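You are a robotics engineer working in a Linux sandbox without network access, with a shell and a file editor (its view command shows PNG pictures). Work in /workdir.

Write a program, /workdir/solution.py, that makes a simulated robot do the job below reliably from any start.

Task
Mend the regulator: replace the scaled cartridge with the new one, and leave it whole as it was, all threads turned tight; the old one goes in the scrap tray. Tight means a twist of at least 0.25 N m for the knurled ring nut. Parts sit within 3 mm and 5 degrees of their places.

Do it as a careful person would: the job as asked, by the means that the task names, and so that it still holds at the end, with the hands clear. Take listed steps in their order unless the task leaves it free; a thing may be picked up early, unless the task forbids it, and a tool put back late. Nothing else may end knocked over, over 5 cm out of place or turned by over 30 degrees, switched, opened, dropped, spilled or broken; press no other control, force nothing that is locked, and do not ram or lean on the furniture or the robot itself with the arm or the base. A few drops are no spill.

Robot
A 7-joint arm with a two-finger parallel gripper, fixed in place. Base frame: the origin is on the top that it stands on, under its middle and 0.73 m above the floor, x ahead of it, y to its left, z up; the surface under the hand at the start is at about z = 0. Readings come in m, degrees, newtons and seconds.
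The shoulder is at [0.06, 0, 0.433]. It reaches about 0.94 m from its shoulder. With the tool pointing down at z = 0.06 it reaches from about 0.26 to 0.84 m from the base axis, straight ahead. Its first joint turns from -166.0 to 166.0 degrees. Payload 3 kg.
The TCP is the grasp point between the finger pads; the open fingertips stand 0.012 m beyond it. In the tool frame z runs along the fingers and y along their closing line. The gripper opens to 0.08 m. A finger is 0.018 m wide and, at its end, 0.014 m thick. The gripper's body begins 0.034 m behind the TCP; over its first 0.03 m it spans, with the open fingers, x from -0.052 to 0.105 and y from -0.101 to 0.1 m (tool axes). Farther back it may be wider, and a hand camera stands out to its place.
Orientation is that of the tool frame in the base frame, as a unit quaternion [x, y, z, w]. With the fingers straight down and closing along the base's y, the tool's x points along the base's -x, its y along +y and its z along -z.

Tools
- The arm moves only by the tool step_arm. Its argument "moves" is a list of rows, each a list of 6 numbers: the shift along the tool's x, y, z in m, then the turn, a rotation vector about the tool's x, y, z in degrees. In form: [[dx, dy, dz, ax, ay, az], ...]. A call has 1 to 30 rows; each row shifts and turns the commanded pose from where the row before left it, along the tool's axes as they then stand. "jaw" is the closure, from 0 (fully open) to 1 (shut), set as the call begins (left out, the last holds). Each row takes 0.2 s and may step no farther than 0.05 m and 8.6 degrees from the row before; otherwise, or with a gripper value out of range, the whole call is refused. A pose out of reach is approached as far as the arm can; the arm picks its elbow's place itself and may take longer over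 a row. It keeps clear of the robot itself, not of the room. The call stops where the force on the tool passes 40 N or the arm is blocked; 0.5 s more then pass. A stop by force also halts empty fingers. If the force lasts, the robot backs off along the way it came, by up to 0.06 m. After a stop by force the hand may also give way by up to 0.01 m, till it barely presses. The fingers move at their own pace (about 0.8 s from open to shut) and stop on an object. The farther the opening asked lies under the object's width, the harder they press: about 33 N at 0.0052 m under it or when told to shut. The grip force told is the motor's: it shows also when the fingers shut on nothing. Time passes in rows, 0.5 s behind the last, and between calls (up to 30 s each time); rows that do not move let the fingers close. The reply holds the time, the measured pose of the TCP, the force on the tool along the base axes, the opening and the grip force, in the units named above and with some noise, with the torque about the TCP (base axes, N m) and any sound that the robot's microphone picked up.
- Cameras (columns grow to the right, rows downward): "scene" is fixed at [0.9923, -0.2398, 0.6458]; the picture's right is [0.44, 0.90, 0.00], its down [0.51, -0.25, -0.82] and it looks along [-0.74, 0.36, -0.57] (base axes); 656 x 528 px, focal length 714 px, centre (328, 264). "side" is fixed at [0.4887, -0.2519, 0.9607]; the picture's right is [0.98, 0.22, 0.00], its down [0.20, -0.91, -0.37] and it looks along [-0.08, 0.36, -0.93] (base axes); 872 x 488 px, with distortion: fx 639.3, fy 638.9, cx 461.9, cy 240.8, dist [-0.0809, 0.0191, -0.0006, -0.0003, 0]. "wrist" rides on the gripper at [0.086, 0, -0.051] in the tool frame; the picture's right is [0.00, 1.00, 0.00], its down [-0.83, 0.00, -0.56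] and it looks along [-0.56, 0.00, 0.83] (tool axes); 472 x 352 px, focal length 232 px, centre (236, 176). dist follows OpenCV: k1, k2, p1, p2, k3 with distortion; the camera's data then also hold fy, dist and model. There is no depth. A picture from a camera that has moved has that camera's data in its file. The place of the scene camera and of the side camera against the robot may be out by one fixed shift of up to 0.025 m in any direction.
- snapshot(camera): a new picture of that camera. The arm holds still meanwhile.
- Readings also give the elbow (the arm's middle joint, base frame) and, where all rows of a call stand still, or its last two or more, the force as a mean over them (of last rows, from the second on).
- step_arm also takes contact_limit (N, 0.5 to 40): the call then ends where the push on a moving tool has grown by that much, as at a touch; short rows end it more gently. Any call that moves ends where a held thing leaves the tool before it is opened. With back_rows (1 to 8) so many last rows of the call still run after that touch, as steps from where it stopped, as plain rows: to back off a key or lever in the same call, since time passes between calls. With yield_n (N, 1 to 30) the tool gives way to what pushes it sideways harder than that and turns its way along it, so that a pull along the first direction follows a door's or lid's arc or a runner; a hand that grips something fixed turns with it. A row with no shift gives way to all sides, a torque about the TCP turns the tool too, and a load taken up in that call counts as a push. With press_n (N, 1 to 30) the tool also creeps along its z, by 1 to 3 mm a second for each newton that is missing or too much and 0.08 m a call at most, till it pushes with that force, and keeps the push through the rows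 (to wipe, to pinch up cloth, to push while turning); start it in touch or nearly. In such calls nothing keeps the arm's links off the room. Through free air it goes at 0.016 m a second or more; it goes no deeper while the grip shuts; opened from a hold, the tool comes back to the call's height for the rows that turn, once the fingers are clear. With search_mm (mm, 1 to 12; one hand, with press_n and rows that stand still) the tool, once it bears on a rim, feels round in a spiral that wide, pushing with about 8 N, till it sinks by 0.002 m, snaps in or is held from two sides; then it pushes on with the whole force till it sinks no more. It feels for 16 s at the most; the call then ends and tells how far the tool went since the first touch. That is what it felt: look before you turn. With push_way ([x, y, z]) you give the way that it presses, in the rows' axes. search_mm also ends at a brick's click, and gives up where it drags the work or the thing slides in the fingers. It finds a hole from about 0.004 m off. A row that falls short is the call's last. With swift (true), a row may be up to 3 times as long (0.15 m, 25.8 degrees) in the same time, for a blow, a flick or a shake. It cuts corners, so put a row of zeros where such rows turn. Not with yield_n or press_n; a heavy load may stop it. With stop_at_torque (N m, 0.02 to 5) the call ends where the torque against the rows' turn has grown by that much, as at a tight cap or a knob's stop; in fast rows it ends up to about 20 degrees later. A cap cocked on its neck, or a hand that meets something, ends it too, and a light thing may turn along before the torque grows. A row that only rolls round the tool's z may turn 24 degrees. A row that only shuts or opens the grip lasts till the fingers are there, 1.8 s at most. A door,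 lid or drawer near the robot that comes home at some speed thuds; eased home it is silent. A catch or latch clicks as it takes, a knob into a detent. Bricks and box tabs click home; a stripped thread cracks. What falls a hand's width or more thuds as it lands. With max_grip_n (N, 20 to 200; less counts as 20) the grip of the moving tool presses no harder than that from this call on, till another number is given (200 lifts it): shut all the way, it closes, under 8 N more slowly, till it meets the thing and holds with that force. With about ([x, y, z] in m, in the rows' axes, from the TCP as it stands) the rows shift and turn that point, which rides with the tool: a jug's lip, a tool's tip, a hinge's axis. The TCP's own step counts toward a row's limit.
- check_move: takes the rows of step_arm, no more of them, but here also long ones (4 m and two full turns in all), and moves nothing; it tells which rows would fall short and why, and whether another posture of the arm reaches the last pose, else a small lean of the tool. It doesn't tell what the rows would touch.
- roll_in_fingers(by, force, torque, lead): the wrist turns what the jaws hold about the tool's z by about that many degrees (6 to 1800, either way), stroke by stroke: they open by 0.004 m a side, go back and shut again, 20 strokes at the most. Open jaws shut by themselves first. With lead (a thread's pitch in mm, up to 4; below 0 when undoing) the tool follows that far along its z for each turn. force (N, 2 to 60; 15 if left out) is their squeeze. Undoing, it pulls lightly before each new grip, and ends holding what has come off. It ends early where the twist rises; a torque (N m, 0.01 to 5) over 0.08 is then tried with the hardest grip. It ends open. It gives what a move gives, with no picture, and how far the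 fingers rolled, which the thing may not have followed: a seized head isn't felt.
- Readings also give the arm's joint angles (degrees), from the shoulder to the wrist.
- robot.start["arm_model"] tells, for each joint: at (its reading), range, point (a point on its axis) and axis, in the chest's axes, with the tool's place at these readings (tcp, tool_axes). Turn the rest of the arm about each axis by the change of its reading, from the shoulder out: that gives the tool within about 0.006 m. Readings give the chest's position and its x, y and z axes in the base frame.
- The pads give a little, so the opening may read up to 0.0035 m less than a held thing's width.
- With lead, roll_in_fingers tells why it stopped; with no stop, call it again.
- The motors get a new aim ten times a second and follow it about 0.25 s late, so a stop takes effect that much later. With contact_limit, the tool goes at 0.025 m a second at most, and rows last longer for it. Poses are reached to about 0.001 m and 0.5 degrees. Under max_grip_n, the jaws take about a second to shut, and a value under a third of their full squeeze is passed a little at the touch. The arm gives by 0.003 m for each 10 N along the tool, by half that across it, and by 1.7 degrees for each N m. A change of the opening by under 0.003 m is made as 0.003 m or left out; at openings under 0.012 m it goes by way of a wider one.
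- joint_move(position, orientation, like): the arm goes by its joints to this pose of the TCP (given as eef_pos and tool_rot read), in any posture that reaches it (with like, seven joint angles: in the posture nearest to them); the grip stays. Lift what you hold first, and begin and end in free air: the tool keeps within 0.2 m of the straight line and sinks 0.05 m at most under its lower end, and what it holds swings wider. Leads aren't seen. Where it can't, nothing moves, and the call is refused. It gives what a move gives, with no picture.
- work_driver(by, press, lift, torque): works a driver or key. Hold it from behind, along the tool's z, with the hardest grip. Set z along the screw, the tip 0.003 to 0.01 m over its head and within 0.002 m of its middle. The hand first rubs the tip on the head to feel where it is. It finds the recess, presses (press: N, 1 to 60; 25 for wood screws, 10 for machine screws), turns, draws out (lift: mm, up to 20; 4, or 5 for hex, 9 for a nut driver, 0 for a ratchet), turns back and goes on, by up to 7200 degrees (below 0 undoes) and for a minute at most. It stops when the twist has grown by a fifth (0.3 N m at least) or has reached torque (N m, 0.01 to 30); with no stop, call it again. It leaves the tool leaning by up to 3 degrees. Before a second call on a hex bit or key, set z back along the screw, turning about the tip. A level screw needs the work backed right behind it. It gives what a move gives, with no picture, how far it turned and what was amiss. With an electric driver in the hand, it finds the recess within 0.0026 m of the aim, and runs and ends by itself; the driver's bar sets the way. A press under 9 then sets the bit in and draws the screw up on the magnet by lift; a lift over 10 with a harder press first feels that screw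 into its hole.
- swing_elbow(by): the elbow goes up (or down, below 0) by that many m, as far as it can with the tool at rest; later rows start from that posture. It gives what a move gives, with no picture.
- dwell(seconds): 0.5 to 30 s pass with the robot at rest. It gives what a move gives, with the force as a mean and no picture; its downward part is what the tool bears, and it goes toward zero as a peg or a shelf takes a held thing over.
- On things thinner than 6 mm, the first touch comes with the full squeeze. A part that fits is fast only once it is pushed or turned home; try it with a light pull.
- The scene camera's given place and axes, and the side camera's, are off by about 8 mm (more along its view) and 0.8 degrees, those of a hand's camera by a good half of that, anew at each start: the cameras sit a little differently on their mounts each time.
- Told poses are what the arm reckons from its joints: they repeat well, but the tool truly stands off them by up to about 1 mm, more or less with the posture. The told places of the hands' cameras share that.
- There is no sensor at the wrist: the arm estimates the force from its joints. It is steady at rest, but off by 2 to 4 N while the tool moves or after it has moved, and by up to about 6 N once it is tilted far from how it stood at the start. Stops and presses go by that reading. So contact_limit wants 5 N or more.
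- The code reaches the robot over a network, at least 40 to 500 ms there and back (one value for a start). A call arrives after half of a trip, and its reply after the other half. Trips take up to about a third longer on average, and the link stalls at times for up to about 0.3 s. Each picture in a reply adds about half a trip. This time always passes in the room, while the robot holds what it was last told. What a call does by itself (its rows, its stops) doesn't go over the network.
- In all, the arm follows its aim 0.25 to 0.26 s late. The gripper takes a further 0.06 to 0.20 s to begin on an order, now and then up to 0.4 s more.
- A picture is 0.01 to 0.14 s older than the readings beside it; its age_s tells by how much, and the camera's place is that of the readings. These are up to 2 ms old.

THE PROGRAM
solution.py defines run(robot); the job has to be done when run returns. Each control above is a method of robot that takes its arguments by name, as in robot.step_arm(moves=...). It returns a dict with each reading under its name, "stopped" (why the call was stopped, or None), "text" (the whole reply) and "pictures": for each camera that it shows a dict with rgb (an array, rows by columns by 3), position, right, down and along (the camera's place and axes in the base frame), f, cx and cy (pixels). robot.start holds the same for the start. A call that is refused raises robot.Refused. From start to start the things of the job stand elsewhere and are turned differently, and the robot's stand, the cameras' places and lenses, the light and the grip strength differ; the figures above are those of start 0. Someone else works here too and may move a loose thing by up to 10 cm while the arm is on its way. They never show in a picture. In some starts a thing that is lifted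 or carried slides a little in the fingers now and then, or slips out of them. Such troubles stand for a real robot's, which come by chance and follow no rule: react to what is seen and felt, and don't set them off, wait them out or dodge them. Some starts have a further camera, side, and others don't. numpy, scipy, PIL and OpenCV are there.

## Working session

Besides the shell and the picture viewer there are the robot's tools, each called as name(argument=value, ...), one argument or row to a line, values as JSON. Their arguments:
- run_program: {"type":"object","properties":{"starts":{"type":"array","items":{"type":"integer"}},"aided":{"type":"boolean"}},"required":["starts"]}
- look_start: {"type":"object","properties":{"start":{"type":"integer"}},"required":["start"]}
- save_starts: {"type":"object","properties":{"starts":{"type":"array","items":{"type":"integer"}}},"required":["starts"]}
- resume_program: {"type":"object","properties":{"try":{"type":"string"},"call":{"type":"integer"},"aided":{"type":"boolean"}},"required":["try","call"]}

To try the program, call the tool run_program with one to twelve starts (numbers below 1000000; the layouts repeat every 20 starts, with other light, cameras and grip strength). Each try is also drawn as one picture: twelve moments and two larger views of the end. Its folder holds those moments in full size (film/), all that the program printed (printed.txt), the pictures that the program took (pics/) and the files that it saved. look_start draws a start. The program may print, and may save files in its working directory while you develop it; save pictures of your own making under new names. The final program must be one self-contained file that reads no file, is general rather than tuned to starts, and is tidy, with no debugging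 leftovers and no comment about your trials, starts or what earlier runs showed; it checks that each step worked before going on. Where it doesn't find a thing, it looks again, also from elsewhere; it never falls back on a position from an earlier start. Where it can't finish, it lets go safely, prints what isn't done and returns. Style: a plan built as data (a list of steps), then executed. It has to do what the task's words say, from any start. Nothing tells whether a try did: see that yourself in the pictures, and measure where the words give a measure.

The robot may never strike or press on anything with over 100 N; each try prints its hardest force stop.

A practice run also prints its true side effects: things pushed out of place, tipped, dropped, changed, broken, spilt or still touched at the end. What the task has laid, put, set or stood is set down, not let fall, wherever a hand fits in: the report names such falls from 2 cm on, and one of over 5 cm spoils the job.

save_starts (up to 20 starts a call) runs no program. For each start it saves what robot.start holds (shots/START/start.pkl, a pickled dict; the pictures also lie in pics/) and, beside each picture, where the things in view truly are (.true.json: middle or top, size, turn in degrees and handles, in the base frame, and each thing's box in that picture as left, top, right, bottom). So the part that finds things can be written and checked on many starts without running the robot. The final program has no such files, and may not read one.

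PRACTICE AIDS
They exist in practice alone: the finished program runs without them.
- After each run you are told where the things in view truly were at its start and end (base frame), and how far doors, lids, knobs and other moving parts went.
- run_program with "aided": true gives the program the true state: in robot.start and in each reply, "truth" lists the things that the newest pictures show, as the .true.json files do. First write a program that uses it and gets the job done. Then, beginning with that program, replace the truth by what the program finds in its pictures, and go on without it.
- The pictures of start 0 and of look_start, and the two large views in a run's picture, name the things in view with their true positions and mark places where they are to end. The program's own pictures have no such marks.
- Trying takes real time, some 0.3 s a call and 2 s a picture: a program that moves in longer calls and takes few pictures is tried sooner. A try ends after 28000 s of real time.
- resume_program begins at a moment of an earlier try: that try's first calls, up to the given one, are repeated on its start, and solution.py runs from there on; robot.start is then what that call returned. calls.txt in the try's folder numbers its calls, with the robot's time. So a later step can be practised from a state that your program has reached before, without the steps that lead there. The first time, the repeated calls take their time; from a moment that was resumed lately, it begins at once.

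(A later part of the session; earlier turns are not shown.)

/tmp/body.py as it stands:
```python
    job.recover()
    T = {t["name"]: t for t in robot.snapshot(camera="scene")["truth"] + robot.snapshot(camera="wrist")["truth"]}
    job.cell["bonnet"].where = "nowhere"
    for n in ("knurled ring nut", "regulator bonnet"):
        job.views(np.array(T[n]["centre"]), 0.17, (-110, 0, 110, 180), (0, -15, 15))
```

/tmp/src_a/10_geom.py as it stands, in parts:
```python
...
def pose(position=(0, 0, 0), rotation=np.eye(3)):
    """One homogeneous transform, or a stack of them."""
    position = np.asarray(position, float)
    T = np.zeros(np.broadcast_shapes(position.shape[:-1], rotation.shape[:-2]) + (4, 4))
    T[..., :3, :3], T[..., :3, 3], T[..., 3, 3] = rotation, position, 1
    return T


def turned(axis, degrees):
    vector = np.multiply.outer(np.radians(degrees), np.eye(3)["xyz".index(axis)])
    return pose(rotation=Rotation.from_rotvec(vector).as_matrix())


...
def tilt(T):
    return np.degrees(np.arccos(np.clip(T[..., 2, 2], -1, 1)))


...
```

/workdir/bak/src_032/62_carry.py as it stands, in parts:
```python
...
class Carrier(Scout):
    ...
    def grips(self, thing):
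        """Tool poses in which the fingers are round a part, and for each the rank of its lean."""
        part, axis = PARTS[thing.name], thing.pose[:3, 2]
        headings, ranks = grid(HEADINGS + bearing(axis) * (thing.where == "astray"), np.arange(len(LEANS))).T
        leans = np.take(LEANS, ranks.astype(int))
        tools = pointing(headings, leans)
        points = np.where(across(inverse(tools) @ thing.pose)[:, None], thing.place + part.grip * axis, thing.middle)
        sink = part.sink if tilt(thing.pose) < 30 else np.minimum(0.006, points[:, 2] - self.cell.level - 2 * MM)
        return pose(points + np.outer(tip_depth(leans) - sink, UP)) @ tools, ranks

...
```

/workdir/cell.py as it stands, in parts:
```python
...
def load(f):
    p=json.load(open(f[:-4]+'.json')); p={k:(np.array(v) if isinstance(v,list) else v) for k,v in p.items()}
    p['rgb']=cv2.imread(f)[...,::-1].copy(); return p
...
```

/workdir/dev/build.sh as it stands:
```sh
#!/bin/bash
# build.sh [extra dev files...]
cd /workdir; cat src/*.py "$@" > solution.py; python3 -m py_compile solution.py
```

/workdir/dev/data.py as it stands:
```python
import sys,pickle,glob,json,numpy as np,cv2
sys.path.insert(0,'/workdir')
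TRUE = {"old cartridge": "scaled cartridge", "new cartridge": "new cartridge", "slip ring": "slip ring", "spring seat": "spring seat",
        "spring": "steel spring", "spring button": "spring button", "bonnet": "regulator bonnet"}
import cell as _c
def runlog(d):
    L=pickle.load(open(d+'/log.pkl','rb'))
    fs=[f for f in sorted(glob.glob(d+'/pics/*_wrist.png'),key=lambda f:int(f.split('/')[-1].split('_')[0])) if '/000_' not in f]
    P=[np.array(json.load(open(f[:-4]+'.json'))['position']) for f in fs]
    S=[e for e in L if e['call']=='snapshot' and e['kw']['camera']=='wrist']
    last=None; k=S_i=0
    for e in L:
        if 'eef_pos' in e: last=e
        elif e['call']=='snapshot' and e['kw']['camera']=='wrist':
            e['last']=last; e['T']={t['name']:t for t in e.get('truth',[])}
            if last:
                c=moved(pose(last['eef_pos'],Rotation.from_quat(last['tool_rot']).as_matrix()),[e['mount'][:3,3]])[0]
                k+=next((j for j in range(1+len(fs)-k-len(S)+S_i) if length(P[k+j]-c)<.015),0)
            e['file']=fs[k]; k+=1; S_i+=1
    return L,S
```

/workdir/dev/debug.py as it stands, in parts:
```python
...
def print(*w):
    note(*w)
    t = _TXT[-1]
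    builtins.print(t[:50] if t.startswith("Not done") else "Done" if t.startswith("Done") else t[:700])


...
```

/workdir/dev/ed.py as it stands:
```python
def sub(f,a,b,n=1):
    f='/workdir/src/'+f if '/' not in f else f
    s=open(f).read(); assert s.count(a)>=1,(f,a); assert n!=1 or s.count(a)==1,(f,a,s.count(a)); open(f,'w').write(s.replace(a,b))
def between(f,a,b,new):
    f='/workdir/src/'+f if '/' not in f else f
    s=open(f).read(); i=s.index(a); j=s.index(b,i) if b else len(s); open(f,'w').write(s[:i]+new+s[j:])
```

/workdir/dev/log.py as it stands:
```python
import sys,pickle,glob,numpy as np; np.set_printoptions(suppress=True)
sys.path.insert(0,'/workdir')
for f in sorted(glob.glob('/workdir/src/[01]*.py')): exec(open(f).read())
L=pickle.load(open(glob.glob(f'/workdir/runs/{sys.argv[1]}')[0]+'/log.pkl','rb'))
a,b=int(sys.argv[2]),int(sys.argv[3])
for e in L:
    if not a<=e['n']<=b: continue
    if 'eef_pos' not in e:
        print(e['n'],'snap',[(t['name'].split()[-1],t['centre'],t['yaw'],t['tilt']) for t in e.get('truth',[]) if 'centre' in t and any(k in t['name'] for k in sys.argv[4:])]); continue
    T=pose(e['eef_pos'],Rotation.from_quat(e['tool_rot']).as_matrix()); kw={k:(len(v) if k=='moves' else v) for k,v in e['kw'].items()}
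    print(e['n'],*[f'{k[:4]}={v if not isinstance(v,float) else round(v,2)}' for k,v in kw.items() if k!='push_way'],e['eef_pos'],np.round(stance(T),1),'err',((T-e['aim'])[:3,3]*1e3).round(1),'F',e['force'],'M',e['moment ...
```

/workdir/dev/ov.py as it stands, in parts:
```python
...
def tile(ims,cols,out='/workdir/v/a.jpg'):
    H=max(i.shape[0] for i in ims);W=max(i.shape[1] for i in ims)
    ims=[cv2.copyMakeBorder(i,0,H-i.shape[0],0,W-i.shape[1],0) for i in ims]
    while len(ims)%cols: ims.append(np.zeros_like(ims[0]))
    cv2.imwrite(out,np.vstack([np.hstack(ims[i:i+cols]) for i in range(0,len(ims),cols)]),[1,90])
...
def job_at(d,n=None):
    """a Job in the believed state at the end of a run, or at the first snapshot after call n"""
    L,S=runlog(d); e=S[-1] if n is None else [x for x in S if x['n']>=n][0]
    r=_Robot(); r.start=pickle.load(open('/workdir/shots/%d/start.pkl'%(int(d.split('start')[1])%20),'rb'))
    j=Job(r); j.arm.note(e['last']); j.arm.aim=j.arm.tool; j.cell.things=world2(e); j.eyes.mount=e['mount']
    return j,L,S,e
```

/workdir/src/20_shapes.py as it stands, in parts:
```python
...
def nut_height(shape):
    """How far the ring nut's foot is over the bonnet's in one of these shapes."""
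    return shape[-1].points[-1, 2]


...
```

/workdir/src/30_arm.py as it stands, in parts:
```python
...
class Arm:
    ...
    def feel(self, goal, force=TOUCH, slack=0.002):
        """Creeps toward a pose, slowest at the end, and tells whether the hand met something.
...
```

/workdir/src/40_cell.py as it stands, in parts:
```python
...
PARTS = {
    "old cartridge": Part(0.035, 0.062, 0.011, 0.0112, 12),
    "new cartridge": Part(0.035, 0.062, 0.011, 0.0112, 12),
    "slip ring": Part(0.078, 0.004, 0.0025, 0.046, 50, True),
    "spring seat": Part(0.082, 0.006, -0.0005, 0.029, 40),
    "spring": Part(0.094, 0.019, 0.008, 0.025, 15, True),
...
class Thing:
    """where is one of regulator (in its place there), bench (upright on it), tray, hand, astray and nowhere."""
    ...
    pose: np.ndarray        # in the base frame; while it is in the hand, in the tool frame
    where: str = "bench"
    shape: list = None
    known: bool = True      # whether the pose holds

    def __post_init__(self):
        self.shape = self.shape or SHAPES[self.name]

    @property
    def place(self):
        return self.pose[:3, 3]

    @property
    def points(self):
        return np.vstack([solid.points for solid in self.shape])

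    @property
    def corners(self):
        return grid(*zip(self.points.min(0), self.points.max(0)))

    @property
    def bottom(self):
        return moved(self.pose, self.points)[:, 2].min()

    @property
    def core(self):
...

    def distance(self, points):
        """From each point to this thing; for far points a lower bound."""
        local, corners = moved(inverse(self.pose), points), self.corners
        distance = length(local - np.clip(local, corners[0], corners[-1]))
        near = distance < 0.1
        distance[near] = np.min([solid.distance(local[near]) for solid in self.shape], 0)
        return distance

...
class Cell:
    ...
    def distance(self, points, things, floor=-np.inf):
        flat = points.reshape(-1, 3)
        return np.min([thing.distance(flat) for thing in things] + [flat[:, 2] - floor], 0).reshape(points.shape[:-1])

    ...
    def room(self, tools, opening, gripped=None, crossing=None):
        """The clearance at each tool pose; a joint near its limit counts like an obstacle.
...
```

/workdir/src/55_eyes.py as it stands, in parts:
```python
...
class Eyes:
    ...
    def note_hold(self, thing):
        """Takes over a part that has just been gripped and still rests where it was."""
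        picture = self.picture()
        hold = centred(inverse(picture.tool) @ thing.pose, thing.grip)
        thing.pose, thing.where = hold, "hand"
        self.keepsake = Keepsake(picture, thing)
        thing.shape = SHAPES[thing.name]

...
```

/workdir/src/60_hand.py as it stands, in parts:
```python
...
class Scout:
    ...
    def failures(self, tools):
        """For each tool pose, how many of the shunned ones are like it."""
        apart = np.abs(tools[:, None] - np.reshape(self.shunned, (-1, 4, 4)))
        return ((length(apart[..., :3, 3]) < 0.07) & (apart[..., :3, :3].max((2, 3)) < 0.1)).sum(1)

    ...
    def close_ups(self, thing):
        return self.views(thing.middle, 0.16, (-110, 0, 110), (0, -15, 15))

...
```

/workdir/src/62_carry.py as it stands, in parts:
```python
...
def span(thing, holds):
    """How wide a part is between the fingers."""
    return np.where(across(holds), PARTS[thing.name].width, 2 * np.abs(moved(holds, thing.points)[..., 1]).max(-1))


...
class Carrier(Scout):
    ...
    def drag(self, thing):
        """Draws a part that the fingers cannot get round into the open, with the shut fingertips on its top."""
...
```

resume_program(
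  try="053_start211",
  call=579,
  aided=true,
)

```text
start 211: the program ran to its end; ended at 1599 s after 139 calls; force stops 0; side effects: none; picture: runs/054_start211/film.png
truly, at the start (base frame, m): new cartridge middle [0.631, 0.105, 0.039], turned -50.0 degrees; regulator bonnet middle [0.5, 0.105, 0.124], turned 0.0 degrees; knurled ring nut middle [0.5, 0.105, 0.08], turned 0.0 degrees; scrap top [0.309, 0.212, 0.004], turned -13.0 degrees; regulator leaflet middle [0.397, 0.437, 0.133], turned 9.0 degrees; scrap tray middle [0.309, 0.212, 0.015], turned -13.0 degrees
truly, at the end (base frame, m): new cartridge middle [0.5, 0.105, 0.074], turned -50.0 degrees; slip ring middle [0.501, 0.105, 0.083], turned 4.0 degrees; spring seat middle [0.5, 0.105, 0.091], turned 160.0 degrees; steel spring middle [0.5, 0.105, 0.114], turned 119.0 degrees; spring button middle [0.499, 0.105, 0.137], turned 26.0 degrees; regulator bonnet middle [0.703, -0.049, 0.037], turned -33.0 degrees; knurled ring nut middle [0.703, -0.049, 0.017], turned 57.0 degrees; scaled cartridge middle [0.308, 0.213, 0.043], turned 0.0 degrees; scrap top [0.309, 0.212, 0.004], turned -13.0 degrees; scrap tray middle [0.309, 0.212, 0.015], turned -13.0 degrees; regulator leaflet middle [0.397, 0.437, 0.133], turned 9.0 degrees
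    19 found astray spring button [0.89 0.87 0.59] [535, 168, 17] tilt 180 off (0.4, 0)
    43 found astray spring button [0.95 2.45 1.  ] [501, 183, 17] tilt 180 off (0.8, 0)
    80 found astray spring button [0.9  1.74 1.  ] [499, -55, 17] tilt 180 off (0.8, 0)
    118 found bench spring button [0.97 2.01 1.  ] [420, -73, 1] tilt 0 off (0.7, 0)
Done
   twists searches 0
```

```bash
cd /workdir; export OMP_NUM_THREADS=1; python3 dev/log.py 054_start211 19 30 button | sed -E 's/posi=.*like=\[[^]]*\]/JM/; s/orie=\[[^]]*\]//' | cut -c1-200; python3 dev/mkres.py 053_start213 548 && dev/build.sh dev/debug.py dev/res.py && echo ok; sed -n 546,552p runs/053_start213/calls.txt | cut -c1-100
```

```text
19 snap [('button', [0.535, 0.168, 0.009], 166.0, 180)]
20 move=3 [0.537, 0.1622, 0.1721] [97.1 -0.3] err [-0.3 -0.7  0.4] F [0.3, 0.6, -1.1] M -0.1 0.0798 
21 JM  [0.5291, 0.1823, 0.1716] [-74.9   0.1] err [-8.2 19.4 -0.1] F [2.9, 0.5, -0.3] M -0.06 0.0798 
22 move=3 [0.5292, 0.1816, 0.1063] [-74.9   0.2] err [-0.2 -0.2  0.2] F [1.5, 0.7, -0.4] M -0.08 0.0798 
23 move=1 jaw=1.0 [0.5293, 0.1817, 0.1062] [-74.9   0.2] err [-0.1 -0.1  0.1] F [1.4, 0.8, -0.4] M -0.08 0.0 
24 move=20 cont=8 [0.5303, 0.182, 0.0289] [-75.   0.] err [0.9 0.2 8.5] F [0.8, 0.0, 0.0] M -0.05 0.0 stopped in row 19: the force on the tool changed b
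25 move=14 pres=6 [0.4942, 0.1971, 0.0291] [-75.  -0.] err [ 1.8 -0.   0.2] F [3.7, -2.3, 5.5] M 0.01 0.0 
26 move=10 cont=16 [0.4931, 0.1973, 0.0658] [-75.   -0.1] err [-1.1  0.2 -3.3] F [1.1, 0.7, -2.0] M -0.15 0.0 
27 move=2 [0.4924, 0.1975, 0.1055] [-74.9  -0. ] err [-1.7  0.4 -3.6] F [1.3, 0.0, -1.1] M -0.19 0.0 
28 JM  [0.4912, 0.2375, 0.2091] [-57.5  -0.3] err [ -2.9  40.4 100. ] F [0.6, 0.2, -1.4] M -0.16 0.0 
29 move=1 jaw=0.0 [0.4909, 0.2373, 0.2094] [-57.5  -0.2] err [ 0.6 -0.2 -0. ] F [0.6, 0.7, -0.3] M -0.09 0.08 
30 snap [('button', [0.501, 0.183, 0.009], 166.0, 180)]
ok
546 1180.9 s step_arm
547 1182.3 s step_arm
548 1183.3 s step_arm
549 1185.3 s step_arm
550 1187.1 s step_arm
551 1189.4 s joint_move
552 1190.6 s step_arm
```

resume_program(
  try="053_start213",
  call=549,
  aided=true,
)

```text
start 213: the program ran to its end; ended at 1513 s after 130 calls; force stops 0; side effects: none; picture: runs/055_start213/film.png
truly, at the start (base frame, m): new cartridge middle [0.672, 0.013, 0.039], turned 160.0 degrees; regulator bonnet middle [0.5, 0.055, 0.124], turned 0.0 degrees; knurled ring nut middle [0.5, 0.055, 0.08], turned 0.0 degrees; scrap top [0.313, 0.165, 0.004], turned 24.0 degrees; regulator leaflet middle [0.288, 0.392, 0.133], turned 7.0 degrees; scrap tray middle [0.313, 0.165, 0.015], turned 24.0 degrees
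truly, at the end (base frame, m): new cartridge middle [0.5, 0.055, 0.074], turned 165.0 degrees; slip ring middle [0.5, 0.055, 0.083], turned -4.0 degrees; spring seat middle [0.5, 0.055, 0.091], turned -122.0 degrees; steel spring middle [0.521, 0.196, 0.02], turned 0.0 degrees; spring button middle [0.641, -0.14, 0.009], turned 159.0 degrees; regulator bonnet middle [0.5, -0.065, 0.037], turned 0.0 degrees; knurled ring nut middle [0.5, -0.065, 0.017], turned 111.0 degrees; scaled cartridge middle [0.617, 0.238, 0.027], turned 68.0 degrees; scrap top [0.613, 0.236, 0.004], turned -9.0 degrees; scrap tray middle [0.613, 0.236, 0.015], turned -9.0 degrees; regulator leaflet middle [0.288, 0.392, 0.133], turned 7.0 degrees
    14 found bench spring [0.68 1.51 1.  ] [521, 195, 1] tilt 0 off (0.8, 0)
    39 found bench spring seat [0.8  2.17 0.9 ] [521, 117, 1] tilt 0 off (1.0, 0)
    63 found bench spring seat [0.76 2.2  0.9 ] [521, 119, 1] tilt 0 off (1.3, 0)
    87 found bench spring seat [0.83 2.2  0.94] [518, 124, 1] tilt 0 off (1.2, 0)
    111 found bench spring seat [0.86 1.78 1.  ] [507, 139, 1] tilt 0 off (1.1, 0)
Done
   twists searches 0
```

```bash
cd /workdir; export OMP_NUM_THREADS=1; for r in "17 22" "42 47" "66 71" "90 95"; do python3 dev/log.py 055_start213 $r seat | sed -E 's/posi=.*like=\[[^]]*\]/JM/; s/orie=\[[^]]*\]//' | grep -E "cont=8|pres" | cut -c1-160; done
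```

```text
20 move=19 cont=8 [0.5177, 0.1294, 0.0295] [-60.3  -0.2] err [0.6 0.8 7.9] F [-1.6, -1.5, 0.7] M 0.12 0.0 stopped in row 18: the force on the tool changed b
21 move=14 pres=6 [0.49, 0.1556, 0.0126] [-60.3  -0.3] err [  1.2  -1.2 -16.9] F [1.3, -7.8, 4.0] M 0.05 0.0 
44 move=19 cont=8 [0.5218, 0.1325, 0.0296] [-75.   -0.1] err [0.5 0.3 8. ] F [0.2, -3.8, 2.6] M 0.11 0.0 stopped in row 18: the force on the tool changed b
45 move=14 pres=6 [0.4929, 0.1598, 0.0124] [-75.1  -0.1] err [ -0.2  -0.7 -17.2] F [0.5, -5.5, 3.6] M -0.04 0.0 
68 move=19 cont=8 [0.5271, 0.1329, 0.0296] [-89.9  -0.1] err [0.4 0.2 8. ] F [-1.4, -1.4, 1.5] M 0.07 0.0 stopped in row 18: the force on the tool changed b
69 move=14 pres=6 [0.4984, 0.1614, 0.019] [-89.8  -0. ] err [  0.    0.4 -10.6] F [0.0, -3.1, 1.3] M 0.06 0.0 
92 move=19 cont=8 [0.5072, 0.1282, 0.0295] [45.1 -0.2] err [ 0.5 -0.   7.9] F [-1.9, -2.5, 2.0] M 0.04 0.0 stopped in row 19: the force on the tool changed b
93 move=14 pres=6 [0.4784, 0.1557, 0.0255] [45.1 -0.1] err [ 0.  -0.8 -4. ] F [-0.2, -2.8, -0.3] M -0.01 0.0 
```

```bash
cd /workdir; export OMP_NUM_THREADS=1; python3 dev/mkres.py 053_start210 86 && dev/build.sh dev/debug.py dev/res.py && echo ok
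```

```text
ok
```

resume_program(
  try="053_start210",
  call=87,
  aided=true,
)

```text
start 210: the program ran to its end; ended at 1607 s after 341 calls; force stops 1, the hardest at 40 N; side effects: pv nut is still touched; picture: runs/056_start210/film.png
truly, at the start (base frame, m): new cartridge middle [0.382, 0.646, 0.039], turned 108.0 degrees; regulator bonnet middle [0.244, 0.463, 0.124], turned 45.0 degrees; knurled ring nut middle [0.244, 0.463, 0.08], turned 45.0 degrees; scrap top [0.022, 0.347, 0.004], turned 19.0 degrees
truly, at the end (base frame, m): new cartridge middle [0.382, 0.646, 0.039], turned 108.0 degrees; slip ring middle [0.243, 0.464, 0.083], turned 44.0 degrees; spring seat middle [0.244, 0.463, 0.091], turned 45.0 degrees; steel spring middle [0.244, 0.464, 0.114], turned 45.0 degrees; spring button middle [0.243, 0.464, 0.137], turned 45.0 degrees; regulator bonnet middle [0.315, 0.307, 0.025], turned 45.0 degrees; knurled ring nut middle [0.316, 0.305, 0.027], turned -148.0 degrees; scaled cartridge middle [0.244, 0.463, 0.074], turned 45.0 degrees; scrap top [0.022, 0.347, 0.004], turned 19.0 degrees; scrap tray middle [0.022, 0.347, 0.015], turned 19.0 degrees; burner jacket middle [0.296, -0.023, 0.047], turned 135.0 degrees; flame spreader middle [0.409, -0.016, 0.014], turned 135.0 degrees; outer flame tube middle [0.467, -0.081, 0.042], turned 135.0 degrees
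    13 found astray bonnet [0.7  1.91 1.  ] [376, 361, 29] tilt 93 off (2.4, 6)
   19 ('bonnet', 'bench') the fingers did not get round the bonnet
    33 found astray bonnet [0.7  1.88 1.  ] [376, 361, 29] tilt 93 off (2.4, 6)
   39 ('bonnet', 'bench') the fingers did not get round the bonnet
    53 found astray bonnet [0.69 1.89 1.  ] [376, 361, 28] tilt 92 off (2.4, 5)
   59 ('bonnet', 'bench') the fingers did not get round the bonnet
    73 found astray bonnet [0.7  1.88 1.  ] [376, 361, 29] tilt 93 off (2.3, 6)
    106 found astray bonnet [0.51 1.62 1.  ] [377, 315, 23] tilt 84 off (2.8, 3)
   112 ('bonnet', 'bench') the fingers did not get round the bonnet
    126 found astray bonnet [0.7  1.77 1.  ] [376, 315, 28] tilt 91 off (3.0, 4)
   132 ('bonnet', 'bench') the fingers did not get round the bonnet
    146 found astray bonnet [0.56 1.74 1.  ] [348, 363, 27] tilt 91 BAD (17.0, 4)
   154 ('bonnet', 'bench') the fingers did not get round the bonnet
    168 found astray bonnet [0.78 1.93 1.  ] [377, 316, 26] tilt 89 off (1.5, 2)
   174 ('bonnet', 'bench') the fingers did not get round the bonnet
    188 found astray bonnet [0.67 1.89 1.  ] [376, 316, 21] tilt 84 off (0.6, 3)
   194 ('bonnet', 'bench') the fingers did not get round the bonnet
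    208 found astray bonnet [0.6  1.65 1.  ] [376, 317, 23] tilt 86 off (0.8, 1)
   214 ('bonnet', 'bench') the fingers did not get round the bonnet
    228 found astray bonnet [0.79 1.95 1.  ] [377, 316, 26] tilt 89 off (1.5, 2)
   234 ('bonnet', 'bench') the fingers did not get round the bonnet
    248 found astray bonnet [0.79 1.93 1.  ] [377, 316, 25] tilt 88 off (1.3, 1)
   STOP 256 stopped in row 1: the force on the tool passed its limit at 40 N (the  [0.3452, 0.3692, 0.0408] 0.0386
    280 found astray bonnet [0.71 1.93 1.  ] [376, 317, 27] tilt 91 off (3.3, 4)
   286 ('bonnet', 'bench') the fingers did not get round the bonnet
    300 found astray bonnet [0.72 1.94 1.  ] [376, 314, 23] tilt 86 off (0.8, 1)
    333 found astray bonnet [0.65 1.82 1.  ] [334, 277, 23] tilt 87 off (0.7, 0)
   341 ('bonnet', 'bench') the fingers did not get round the bonnet
Stopped ('move', 'bonnet', 'bench') the fingers did not get round the bonnet
   twists searches 0
```

```bash
cd /workdir; export OMP_NUM_THREADS=1; grep -E " grip " runs/056_start210/log.txt | cut -c1-140; python3 - <<'EOF'
import pickle
L=pickle.load(open('/workdir/runs/056_start210/log.pkl','rb'))
for i,e in enumerate(L):
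    if e['kw'].get('jaw')==1.0: print(e['n'],e['eef_pos'],e['opening'],'before',L[i-1]['opening'],(L[i-1]['stopped'] or '')[:40])
    if e['kw'].get('contact_limit')==8 and e['stopped']: print('  ',e['n'],e['eef_pos'],e['stopped'][:60])
EOF
```

```text
    13 grip bonnet [113.  -0.] 0.055  -> bench [0.34  0.318 0.029] tilt 93 cpu 2.1
    33 grip bonnet [113.   8.] 0.055  -> bench [0.34  0.318 0.029] tilt 93 cpu 2.3
    53 grip bonnet [113.  15.] 0.055  -> bench [0.34  0.318 0.029] tilt 92 cpu 2.3
    73 grip bonnet [-67.  40.] 0.055  -> bench [0.376 0.32  0.029] tilt 93 cpu 2.5
    106 grip bonnet [-58.  -0.] 0.055  -> bench [0.406 0.381 0.011] tilt 22 cpu 1.9
    126 grip bonnet [121.  -0.] 0.055  -> bench [0.383 0.361 0.028] tilt 91 cpu 2.1
    146 grip bonnet [-59.  62.] 0.055  -> bench [0.403 0.399 0.006] tilt 11 cpu 1.6
    168 grip bonnet [121.   8.] 0.055  -> bench [0.383 0.361 0.027] tilt 89 cpu 2.1
    188 grip bonnet [-59.  -0.] 0.055  -> bench [0.406 0.381 0.011] tilt 22 cpu 2.0
    208 grip bonnet [121.  15.] 0.055  -> bench [0.383 0.361 0.028] tilt 86 cpu 2.0
    228 grip bonnet [121.  22.] 0.055  -> bench [0.383 0.361 0.027] tilt 89 cpu 2.0
    248 grip bonnet [-58.  40.] 0.055  -> bench [0.419 0.362 0.027] tilt 88 cpu 2.1
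    280 grip bonnet [121.  30.] 0.055  -> bench [0.298 0.276 0.028] tilt 91 cpu 2.0
    300 grip bonnet [-60.  40.] 0.055  -> bench [0.334 0.277 0.027] tilt 86 cpu 1.9
    333 grip bonnet [-57.  40.] 0.055  -> bench [0.461 0.404 0.027] tilt 87 cpu 1.8
19 [0.3521, 0.4167, 0.0317] 0.0525 before 0.0548 
39 [0.352, 0.4165, 0.0326] 0.0525 before 0.0545 
59 [0.352, 0.417, 0.0341] 0.0525 before 0.0545 
   79 [0.3525, 0.4168, 0.0394] stopped in row 11: the force on the tool changed by as much 
   80 [0.3526, 0.4161, 0.0386] stopped in row 2: the force on the tool changed by as much a
82 [0.3529, 0.4168, 0.0415] 0.0343 before 0.0551 
   91 [0.3438, 0.3714, 0.0427] stopped in row 18: the force on the tool changed by as much 
112 [0.3454, 0.3672, 0.0351] 0.0525 before 0.0551 
132 [0.3449, 0.3679, 0.0322] 0.0525 before 0.0551 
154 [0.3744, 0.3184, 0.0338] 0.0449 before 0.0545 
174 [0.3448, 0.3683, 0.0339] 0.0525 before 0.0548 
194 [0.3449, 0.3675, 0.0343] 0.0525 before 0.0551 
214 [0.3473, 0.3649, 0.0345] 0.0535 before 0.0551 
234 [0.3445, 0.3685, 0.0355] 0.0525 before 0.0551 
   254 [0.3453, 0.3689, 0.0391] stopped in row 12: the force on the tool changed by as much 
256 [0.3452, 0.3692, 0.0408] 0.0386 before 0.0551 
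286 [0.3463, 0.3653, 0.0345] 0.0528 before 0.0545 
   306 [0.3457, 0.366, 0.0386] stopped in row 12: the force on the tool changed by as much 
308 [0.3458, 0.3664, 0.0398] 0.0356 before 0.0548 
   317 [0.3009, 0.329, 0.0462] stopped in row 19: the force on the tool changed by as much 
   318 [0.3013, 0.3286, 0.0398] stopped in row 3: the force on the tool changed by as much a
   339 [0.3034, 0.3247, 0.0369] stopped in row 12: the force on the tool changed by as much 
341 [0.3039, 0.3247, 0.0379] 0.0525 before 0.0548 
```

```bash
cd /workdir; export OMP_NUM_THREADS=1; cat > /tmp/a.py <<'EOF'
exec(open('/workdir/dev/ov.py').read())
ims=[]
L,S=runlog(glob.glob('/workdir/runs/056_start210')[0])
for n in (13,33,73,168,248,333):
    e=[x for x in S if x['n']>n][0]
    ims.append(cv2.imread(e['file']))
    T=e['T']; print(n,[(k.split()[-1],v['centre'],v['tilt']) for k,v in T.items() if 'bonnet' in k or 'nut' in k])
tile(ims,3)
EOF
python3 /tmp/a.py
```

```text
13 [('bonnet', [0.361, 0.393, 0.025], 87), ('nut', [0.362, 0.394, 0.027], 90)]
33 [('bonnet', [0.361, 0.393, 0.025], 87), ('nut', [0.362, 0.394, 0.027], 90)]
73 [('bonnet', [0.361, 0.393, 0.025], 87), ('nut', [0.362, 0.394, 0.027], 90)]
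168 [('bonnet', [0.357, 0.347, 0.025], 87), ('nut', [0.358, 0.346, 0.027], 90)]
248 [('bonnet', [0.357, 0.347, 0.025], 87), ('nut', [0.358, 0.346, 0.027], 90)]
333 [('bonnet', [0.315, 0.307, 0.025], 87), ('nut', [0.316, 0.305, 0.027], 90)]
```

View /workdir/v/a.jpg

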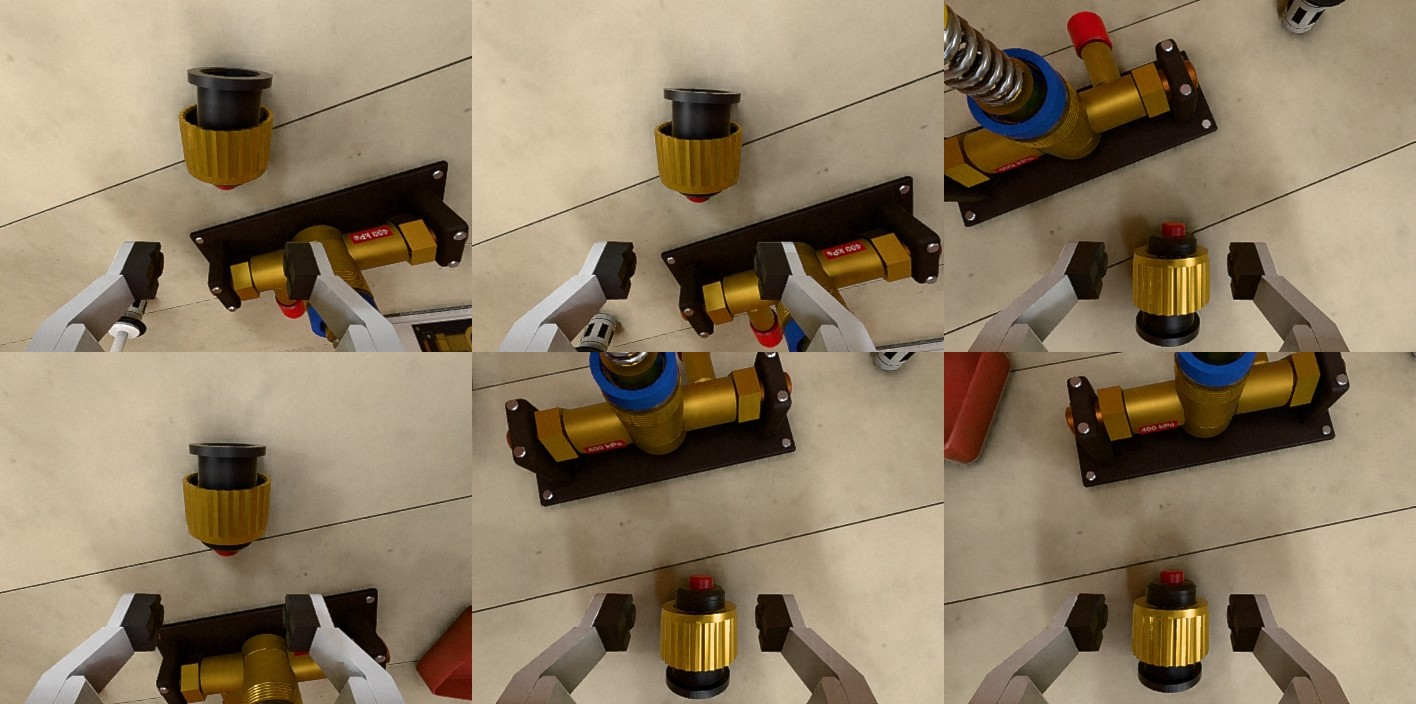

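```bash
cd /workdir; export OMP_NUM_THREADS=1; grep -n "PARTS\[thing.name\]\|thing.grip" src/*; cat > /tmp/e1.py <<'EOF'
import sys; sys.path.insert(0,'/workdir/dev')
from ed import *
between('40_cell.py','''    @property
    def grip(self):''','''    def distance(self, points):
        """From each''','''    @property
    def part(self):
        """How it is handled. A bonnet is taken by its neck clear of the ring nut, or else by its flange."""
        part = PARTS[self.name]
        if self.name == "bonnet":
            neck = max(part.grip, nut_height(self.shape) + 0.046)
            return replace(part, grip=neck) if neck < 0.068 else replace(part, grip=0.003, width=0.047)
        return replace(part, grip=0.02) if self.name == "bare bonnet" and tilt(self.pose) > 120 else part

''')
for f in ('55_eyes.py','62_carry.py'): sub(f,'thing.grip','thing.part.grip',2)
sub('62_carry.py','PARTS[thing.name]','thing.part',2)
sub('62_carry.py','thing.place + thing.part.grip * axis','thing.place + part.grip * axis')
sub('60_hand.py','PARTS[thing.name]','thing.part',2)
EOF
python3 /tmp/e1.py; awk 'length>120 {print FILENAME": "FNR": "length}' src/*; dev/build.sh dev/debug.py dev/res.py && echo ok
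```

```text
src/55_eyes.py:90:        hold = centred(inverse(picture.tool) @ thing.pose, thing.grip)
src/60_hand.py:136:        if PARTS[thing.name].reversible and tilt(thing.pose) > 90:
src/60_hand.py:141:            thing.where, height = "regulator", PARTS[thing.name].seat
src/62_carry.py:12:    return np.where(across(holds), PARTS[thing.name].width, 2 * np.abs(moved(holds, thing.points)[..., 1]).max(-1))
src/62_carry.py:18:    part = PARTS[thing.name]
src/62_carry.py:48:        part, axis, stray = PARTS[thing.name], thing.pose[:3, 2], thing.where == "astray"
src/62_carry.py:53:        points = np.where(across(inverse(tools) @ thing.pose)[:, None], thing.place + thing.grip * axis, thing.middle)
src/62_carry.py:118:        holds = np.array([centred(hold, thing.grip) for hold in inverse(grips) @ thing.pose])
src/62_carry.py:157:        width, square = PARTS[thing.name].width, across(inverse(grip) @ thing.pose)
ok
```

resume_program(
  try="053_start210",
  call=87,
  aided=true,
)

```text
start 210: the program ran to its end; ended at 459 s after 73 calls; force stops 0; side effects: none; picture: runs/057_start210/film.png
truly, at the start (base frame, m): new cartridge middle [0.382, 0.646, 0.039], turned 108.0 degrees; regulator bonnet middle [0.244, 0.463, 0.124], turned 45.0 degrees; knurled ring nut middle [0.244, 0.463, 0.08], turned 45.0 degrees; scrap top [0.022, 0.347, 0.004], turned 19.0 degrees
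truly, at the end (base frame, m): new cartridge middle [0.382, 0.646, 0.039], turned 108.0 degrees; slip ring middle [0.243, 0.464, 0.083], turned 44.0 degrees; spring seat middle [0.244, 0.463, 0.091], turned 45.0 degrees; steel spring middle [0.244, 0.464, 0.114], turned 45.0 degrees; spring button middle [0.243, 0.464, 0.137], turned 45.0 degrees; regulator bonnet middle [0.395, 0.375, 0.037], turned -103.0 degrees; knurled ring nut middle [0.395, 0.375, 0.017], turned 7.0 degrees; scaled cartridge middle [0.244, 0.463, 0.074], turned 45.0 degrees; scrap tray middle [0.022, 0.347, 0.015], turned 19.0 degrees; flame spreader middle [0.409, -0.016, 0.014], turned 135.0 degrees; burner jacket middle [0.296, -0.023, 0.047], turned 135.0 degrees
    13 found astray bonnet [0.67 1.94 1.  ] [376, 361, 28] tilt 93 off (2.4, 6)
    43 found astray bonnet [0.77 1.94 1.  ] [339, 318, 28] tilt 91 off (2.2, 4)
    73 found bench bonnet [0.94 1.63 1.  ] [395, 375, 0] tilt 0 off (0.4, 0)
Done
   twists searches 0
```

```bash
cd /workdir; cp -r src bak/src_058
dev/build.sh dev/debug.py dev/drop.py && echo ok
```

```text
ok
```

run_program(
  starts=[216,217,218,219,220,221],
  aided=true,
)

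```text
start 216: the program ran to its end; ended at 737 s after 315 calls; force stops 0; side effects: none; picture: runs/058_start216/film.png
truly, at the start (base frame, m): new cartridge middle [0.314, 0.28, 0.039], turned 85.0 degrees; regulator bonnet middle [0.205, 0.25, 0.124], turned -90.0 degrees; knurled ring nut middle [0.205, 0.25, 0.08], turned -90.0 degrees; scrap top [0.226, 0.515, 0.004], turned -108.0 degrees; scrap tray middle [0.226, 0.515, 0.015], turned -108.0 degrees; regulator leaflet middle [0.54, 0.547, 0.133], turned -80.0 degrees
truly, at the end (base frame, m): new cartridge middle [0.205, 0.25, 0.074], turned -5.0 degrees; regulator bonnet middle [0.326, 0.371, 0.037], turned -90.0 degrees; knurled ring nut middle [0.326, 0.371, 0.017], turned 30.0 degrees; scaled cartridge middle [0.227, 0.517, 0.043], turned -90.0 degrees; scrap top [0.226, 0.515, 0.004], turned -108.0 degrees; scrap tray middle [0.226, 0.515, 0.015], turned -108.0 degrees; burner jacket middle [-0.175, 0.557, 0.047], turned 0.0 degrees; flame spreader middle [-0.25, 0.472, 0.014], turned 0.0 degrees
   146 DROP slip ring 0.03
   148 ('slip ring', 'bench') dropped
    163 found astray slip ring [0.78 1.68 0.87] [212, 245, 79] tilt 16 off (0.4, 1)
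   274 DROP spring button 0.97
   276 ('spring button', 'regulator') dropped
self.find(self.cell.lost()[0])
    ~~~~~~~~~^^^^^^^^^^^^^^^^^^^^^
  File "solution.py", line 1928, in g
    r = f(self, *a, **k)
  File "solution.py", line 1281, in find
    if not self.eyes.search(thing, pictures):
           ~~~~~~~~~~~~~~~~^^^^^^^^^^^^^^^^^
  File "solution.py", line 1928, in g
    r = f(self, *a, **k)
  File "solution.py", line 1085, in search
    for hint in hints(evidence, thing, points, 6 if near is None else 2):
                ~~~~~^^^^^^^^^^^^^^^^^^^^^^^^^^^^^^^^^^^^^^^^^^^^^^^^^^^
  File "solution.py", line 941, in hints
    while len(found) < count and merit.max() > 0:
                                 ^^^^^^^^^
AttributeError: 'int' object has no attribute 'max'

Stopped: 'int' object has no attribute 'max'.
Not done: move spring button regulator; move bonne
   twists searches 0

start 217: the program ran to its end; ended at 928 s after 404 calls; force stops 0; side effects: none; picture: runs/058_start217/film.png
truly, at the start (base frame, m): new cartridge middle [0.324, 0.063, 0.039], turned 117.0 degrees; regulator bonnet middle [0.205, 0.25, 0.124], turned -90.0 degrees; knurled ring nut middle [0.205, 0.25, 0.08], turned -90.0 degrees; scrap top [0.215, 0.478, 0.004], turned -109.0 degrees; scrap tray middle [0.215, 0.478, 0.015], turned -109.0 degrees; regulator leaflet middle [0.506, 0.463, 0.133], turned -90.0 degrees
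truly, at the end (base frame, m): new cartridge middle [0.205, 0.25, 0.074], turned -161.0 degrees; slip ring middle [0.205, 0.25, 0.083], turned -90.0 degrees; spring seat middle [0.205, 0.251, 0.091], turned -90.0 degrees; steel spring middle [0.404, 0.128, 0.012], turned -9.0 degrees; spring button middle [0.329, 0.379, 0.009], turned -88.0 degrees; regulator bonnet middle [0.325, 0.27, 0.037], turned -90.0 degrees; knurled ring nut middle [0.325, 0.27, 0.017], turned 0.0 degrees; scaled cartridge middle [0.217, 0.481, 0.043], turned -90.0 degrees; scrap top [0.215, 0.478, 0.004], turned -109.0 degrees; regulator leaflet middle [0.506, 0.463, 0.133], turned -90.0 degrees; scrap tray middle [0.215, 0.478, 0.015], turned -109.0 degrees
   101 DROP spring button 0.1
   103 ('spring button', 'bench') dropped
    123 found bench spring button [0.92 2.64 1.  ] [329, 378, 1] tilt 0 off (0.9, 0)
   POSTURE 202 [ 31.   0.  18. 170.  21.  24.  14.] [ 49.   0.   0. 170.  21.  24.  14.]
   202 DROP new cartridge 0.75
   204 ('new cartridge', 'regulator') dropped
    223 found astray new cartridge [0.84 0.87 0.87] [342, 191, 14] tilt 77 off (0.7, 1)
   305 DROP spring 0.75
   307 ('spring', 'regulator') dropped
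    327 found astray spring [0.67 0.7  1.  ] [270, 343, 11] tilt 89 off (0.9, 1)
self.find(self.cell.lost()[0])
    ~~~~~~~~~^^^^^^^^^^^^^^^^^^^^^
  File "solution.py", line 1928, in g
    r = f(self, *a, **k)
  File "solution.py", line 1281, in find
    if not self.eyes.search(thing, pictures):
           ~~~~~~~~~~~~~~~~^^^^^^^^^^^^^^^^^
  File "solution.py", line 1928, in g
    r = f(self, *a, **k)
  File "solution.py", line 1085, in search
    for hint in hints(evidence, thing, points, 6 if near is None else 2):
                ~~~~~^^^^^^^^^^^^^^^^^^^^^^^^^^^^^^^^^^^^^^^^^^^^^^^^^^^
  File "solution.py", line 941, in hints
    while len(found) < count and merit.max() > 0:
                                 ^^^^^^^^^
AttributeError: 'int' object has no attribute 'max'

Stopped: 'int' object has no attribute 'max'.
Not done: move spring regulator; move spring butto
   twists searches 0

start 218: the program ran to its end; ended at 926 s after 487 calls; force stops 0; side effects: none; picture: runs/058_start218/film.png
truly, at the start (base frame, m): new cartridge middle [0.178, 0.663, 0.039], turned -140.0 degrees; regulator bonnet middle [0.208, 0.499, 0.124], turned 45.0 degrees; knurled ring nut middle [0.208, 0.499, 0.08], turned 45.0 degrees; scrap top [-0.008, 0.493, 0.004], turned 28.0 degrees; regulator leaflet middle [-0.262, 0.507, 0.133], turned 45.0 degrees; scrap tray middle [-0.008, 0.493, 0.015], turned 28.0 degrees
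truly, at the end (base frame, m): new cartridge middle [0.208, 0.499, 0.074], turned -95.0 degrees; regulator bonnet middle [0.208, 0.499, 0.124], turned 45.0 degrees; knurled ring nut middle [0.208, 0.499, 0.08], turned 148.0 degrees; scaled cartridge middle [-0.009, 0.494, 0.043], turned 45.0 degrees; scrap top [-0.008, 0.493, 0.004], turned 28.0 degrees; regulator leaflet middle [-0.262, 0.507, 0.133], turned 45.0 degrees; scrap tray middle [-0.008, 0.493, 0.015], turned 28.0 degrees
   136 DROP spring seat 0.25
   138 ('spring seat', 'bench') dropped
    157 found bench spring seat [0.91 1.96 0.97] [251, 412, 0] tilt 0 off (0.5, 0)
   256 DROP spring seat 0.5
   258 ('spring seat', 'regulator') dropped
    277 found astray spring seat [0.8  2.02 1.  ] [299, 389, 18] tilt 180 off (1.0, 0)
    314 found astray spring seat [0.9  2.12 1.  ] [502, 475, 16] tilt 91 off (1.9, 1)
    351 found bench spring seat [0.94 2.02 1.  ] [280, 401, 0] tilt 0 off (0.3, 0)
Done
   twists 0.13@-1 0.88@-22 0.55@-43 searches 0

start 219: the program ran to its end; ended at 520 s after 262 calls; force stops 0; side effects: none; picture: runs/058_start219/film.png
truly, at the start (base frame, m): new cartridge middle [0.294, 0.419, 0.039], turned 100.0 degrees; regulator bonnet middle [0.155, 0.4, 0.124], turned -90.0 degrees; knurled ring nut middle [0.155, 0.4, 0.08], turned -90.0 degrees; scrap top [0.271, 0.654, 0.004], turned -115.0 degrees
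truly, at the end (base frame, m): new cartridge middle [0.156, 0.4, 0.074], turned 10.0 degrees; slip ring middle [0.155, 0.4, 0.083], turned -90.0 degrees; spring seat middle [0.155, 0.4, 0.091], turned -90.0 degrees; spring button middle [0.276, 0.3, 0.009], turned -90.0 degrees; regulator bonnet middle [0.036, 0.399, 0.037], turned -90.0 degrees; knurled ring nut middle [0.036, 0.399, 0.017], turned 30.0 degrees; scaled cartridge middle [0.271, 0.655, 0.043], turned -89.0 degrees; scrap top [0.271, 0.654, 0.004], turned -115.0 degrees; scrap tray middle [0.271, 0.654, 0.015], turned -115.0 degrees; regulator leaflet middle [0.511, 0.606, 0.133], turned -94.0 degrees
   240 DROP spring 0.75
   242 ('spring', 'regulator') dropped
    258 found bench spring [0.64 0.92 0.78] [131, 425, 1] tilt 0 BAD (8.2, 0)
Stopped: the hand cannot get at the spring.
Not done: move spring regulator; move spring butto
   twists searches 0

start 220: the program ran to its end; ended at 743 s after 384 calls; force stops 0; side effects: none; picture: runs/058_start220/film.png
truly, at the start (base frame, m): new cartridge middle [0.608, 0.185, 0.039], turned -19.0 degrees; regulator bonnet middle [0.5, 0.055, 0.124], turned 0.0 degrees; knurled ring nut middle [0.5, 0.055, 0.08], turned 0.0 degrees; scrap top [0.237, 0.132, 0.004], turned 16.0 degrees; scrap tray middle [0.237, 0.132, 0.015], turned 16.0 degrees
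truly, at the end (base frame, m): new cartridge middle [0.5, 0.055, 0.074], turned -19.0 degrees; regulator bonnet middle [0.5, 0.055, 0.124], turned 0.0 degrees; knurled ring nut middle [0.5, 0.055, 0.08], turned 94.0 degrees; scaled cartridge middle [0.238, 0.132, 0.043], turned 0.0 degrees; scrap top [0.237, 0.132, 0.004], turned 16.0 degrees; scrap tray middle [0.237, 0.132, 0.015], turned 16.0 degrees
   119 DROP spring 0.1
   121 ('spring', 'bench') dropped
    135 found bench spring [0.87 2.04 1.  ] [620, -118, 0] tilt 0 off (1.5, 0)
   210 ('slip ring', 'regulator') the fingers did not get round the slip ring
    229 found bench slip ring [0.86 2.11 1.  ] [433, 141, 0] tilt 0 off (1.0, 0)
Done
   twists 0.05@-1 0.93@-22 0.67@-43 searches 0

start 221: the program ran to its end; ended at 1227 s after 529 calls; force stops 0; side effects: none; picture: runs/058_start221/film.png
truly, at the start (base frame, m): new cartridge middle [0.278, 0.519, 0.039], turned 166.0 degrees; regulator bonnet middle [0.244, 0.393, 0.124], turned 45.0 degrees; knurled ring nut middle [0.244, 0.393, 0.08], turned 45.0 degrees; scrap top [0.043, 0.361, 0.004], turned 78.0 degrees; regulator leaflet middle [-0.053, 0.57, 0.133], turned 42.0 degrees; scrap tray middle [0.043, 0.361, 0.015], turned 78.0 degrees
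truly, at the end (base frame, m): new cartridge middle [0.244, 0.393, 0.073], turned -149.0 degrees; regulator bonnet middle [0.243, 0.393, 0.124], turned 113.0 degrees; knurled ring nut middle [0.244, 0.393, 0.08], turned -146.0 degrees; scaled cartridge middle [0.041, 0.362, 0.043], turned 29.0 degrees; scrap top [0.043, 0.361, 0.004], turned 78.0 degrees; regulator leaflet middle [-0.053, 0.57, 0.133], turned 42.0 degrees; scrap tray middle [0.043, 0.361, 0.015], turned 78.0 degrees
   85 DROP bonnet 0.5
   87 ('bonnet', 'bench') dropped
    104 found bench bonnet [0.73 1.48 0.96] [285, 341, 0] tilt 0 off (1.2, 1)
   115 DROP spring button 0.5
   117 ('spring button', 'bench') dropped
    136 found bench spring button [0.67 2.54 1.  ] [195, 443, 0] tilt 0 off (0.7, 0)
   146 DROP spring 0.03
   148 ('spring', 'bench') dropped
    162 found regulator spring [0.77 1.73 1.  ] [244, 392, 94] tilt 0 off (1.0, 0)
   207 DROP slip ring 0.25
   209 ('slip ring', 'bench') dropped
    223 found astray slip ring [0.8  2.09 1.  ] [265, 356, 77] tilt 5 off (1.0, 0)
   251 DROP old cartridge 0.03
   253 ('old cartridge', 'tray') dropped
    267 found regulator old cartridge [0.69 0.99 0.94] [244, 393, 35] tilt 0 off (0.6, 0)
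   311 DROP slip ring 0.75
   313 ('slip ring', 'regulator') dropped
    332 found bench slip ring [0.83 1.55 0.99] [242, 298, 0] tilt 0 off (0.5, 0)
   358 ('slip ring', 'regulator') something has been moved
    375 found bench slip ring [0.82 2.16 1.  ] [250, 240, 0] tilt 0 off (0.6, 0)
Done
   twists 0.32@-1 1.01@-22 1.00@-43 searches 0
```

```bash
cd /workdir; export OMP_NUM_THREADS=1; tail -22 runs/058_start216/log.txt | grep -v "File\|~~\|\^\^" | cut -c1-170 | head -14; echo; grep -A8 "327 found" runs/058_start217/log.txt | cut -c1-170; echo; grep -A8 "240 DROP" runs/058_start219/log.txt | cut -c1-170; python3 dev/log.py 058_start216 274 300 button | sed -E 's/posi=.*like=\[[^]]*\]/JM/; s/orie=\[[^]]*\]//' | grep snap | cut -c1-200;  python3 dev/log.py 058_start219 240 262 steel | sed -E 's/posi=.*like=\[[^]]*\]/JM/; s/orie=\[[^]]*\]//' | grep snap | cut -c1-200
```

```text
      313 search 2 False spring button [ 0.48 -2.19  0.67] [317, 338, 5] tilt 44 cpu 0
self.find(self.cell.lost()[0])
    r = f(self, *a, **k)
    if not self.eyes.search(thing, pictures):
    r = f(self, *a, **k)
    for hint in hints(evidence, thing, points, 6 if near is None else 2):
    while len(found) < count and merit.max() > 0:
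AttributeError: 'int' object has no attribute 'max'

move spring button regulator call 313 t 733 cpu 120 [77, 4, 4, 155, -1, 20, -61]
Stopped: 'int' object has no attribute 'max'.
Not done: move spring button regulator; move bonnet regulator; tighten; confirm old cartridge tray; withdraw
   twists searches 0

    327 found astray spring [0.67 0.7  1.  ] [270, 343, 11] tilt 89 off (0.9, 1)
    327 grip spring [68. 50.] 0.034  -> bench [0.4   0.11  0.013] tilt 89 cpu 2.0
      338 slide 0.0 spring
      342 slide 0.0 spring
    344 down spring bench [ 0.3  0.1 -1.3] 
      353 search 2 True spring [0.82 1.3  1.  ] [407, 146, 13] tilt 85 off (3.3, 5) cpu 5
      364 search 3 False spring [ 0.32 -0.38  1.  ] [407, 146, 13] tilt 85 off (3.3, 5) cpu 14
      369 search 2 False spring [ 0.   -1.81  0.03] [407, 146, 13] tilt 85 off (3.3, 5) cpu 25
      373 search 2 True spring [0.76 1.11 1.  ] [397, 136, 35] tilt 144 BAD (9.7, 54) cpu 5

   240 DROP spring 0.75
   TEXT 241 heard: thud
   242 ('spring', 'regulator') dropped
      250 search 2 True spring [0.81 1.21 1.  ] [126, 426, 7] tilt 0 off (1.1, 0) cpu 5
      258 search 3 True spring [0.64 0.92 0.78] [131, 425, 40] tilt 180 BAD (7.2, 0) cpu 5
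    258 found bench spring [0.64 0.92 0.78] [131, 425, 1] tilt 0 BAD (8.2, 0)
      260 locate True spring seat [0.9  1.89 0.78] [155, 400, 83] tilt 0 off (0.5, 0)
move spring regulator call 260 t 513 cpu 19 [76, 10, -1, 154, 1, 16, -76]
Stopped: the hand cannot get at the spring.
283 snap []
285 snap []
287 snap []
289 snap []
291 snap []
293 snap []
296 snap []
300 snap []
248 snap [('spring', [0.126, 0.425, 0.026], -89.0, 0)]
250 snap [('spring', [0.126, 0.425, 0.026], -89.0, 0)]
252 snap [('spring', [0.126, 0.425, 0.026], -89.0, 0)]
256 snap [('spring', [0.126, 0.425, 0.026], -89.0, 0)]
258 snap []
260 snap []
```

```bash
cd /workdir; export OMP_NUM_THREADS=1; cat > /tmp/a.py <<'EOF'
exec(open('/workdir/dev/ov.py').read())
ims=[]
L,S=runlog(glob.glob('/workdir/runs/058_start219')[0])
for e in [x for x in S if 250<x['n']<=258]: ims.append(cv2.imread(e['file']))
L,S=runlog(glob.glob('/workdir/runs/058_start217')[0])
for e in [x for x in S if 344<x['n']<=373]: print(e['n'],e['last']['time_s'],e['T'].get('steel spring',{}).get('centre'),e['T'].get('steel spring',{}).get('yaw'))
for e in [x for x in S if 353<x['n']<=364]: ims.append(cv2.imread(e['file']))
tile(ims,3)
j,L,S,e=job_at('/workdir/runs/058_start217',373)
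print(j.arm.joints,j.arm.tool[:3,3],j.cell.floor,j.cell.room(j.arm.tool[None],.08))
j.travel=lambda *a:print('travel',a[0][:3,3].round(3)); j.look=lambda:1
t=j.cell['spring']; t.pose=pose((.397,.136,.035))@turned('x',144)
print(j.close_ups(t))
EOF
python3 /tmp/a.py
```

```text
347 734.6 [0.404, 0.128, 0.012] -9.0
351 741.4 [0.404, 0.128, 0.012] -9.0
353 743.8 [0.404, 0.128, 0.012] -9.0
356 753.3 [0.404, 0.128, 0.012] -9.0
360 757.8 [0.404, 0.128, 0.012] -9.0
364 763.8 [0.404, 0.128, 0.012] -9.0
367 782.1 [0.404, 0.128, 0.012] -9.0
369 784.4 [0.404, 0.128, 0.012] -9.0
371 812.7 [0.404, 0.128, 0.012] -9.0
373 814.8 [0.404, 0.128, 0.012] -9.0
[ 15.2  -2.4   3.9 158.9 -12.6  52.9 -10.4] [0.3286 0.0662 0.2106] 0.05264391852471663 [0.02112109]
travel [0.395 0.125 0.1  ]
travel [0.397 0.123 0.1  ]
travel [0.399 0.124 0.1  ]
[1, 1, 1]
```

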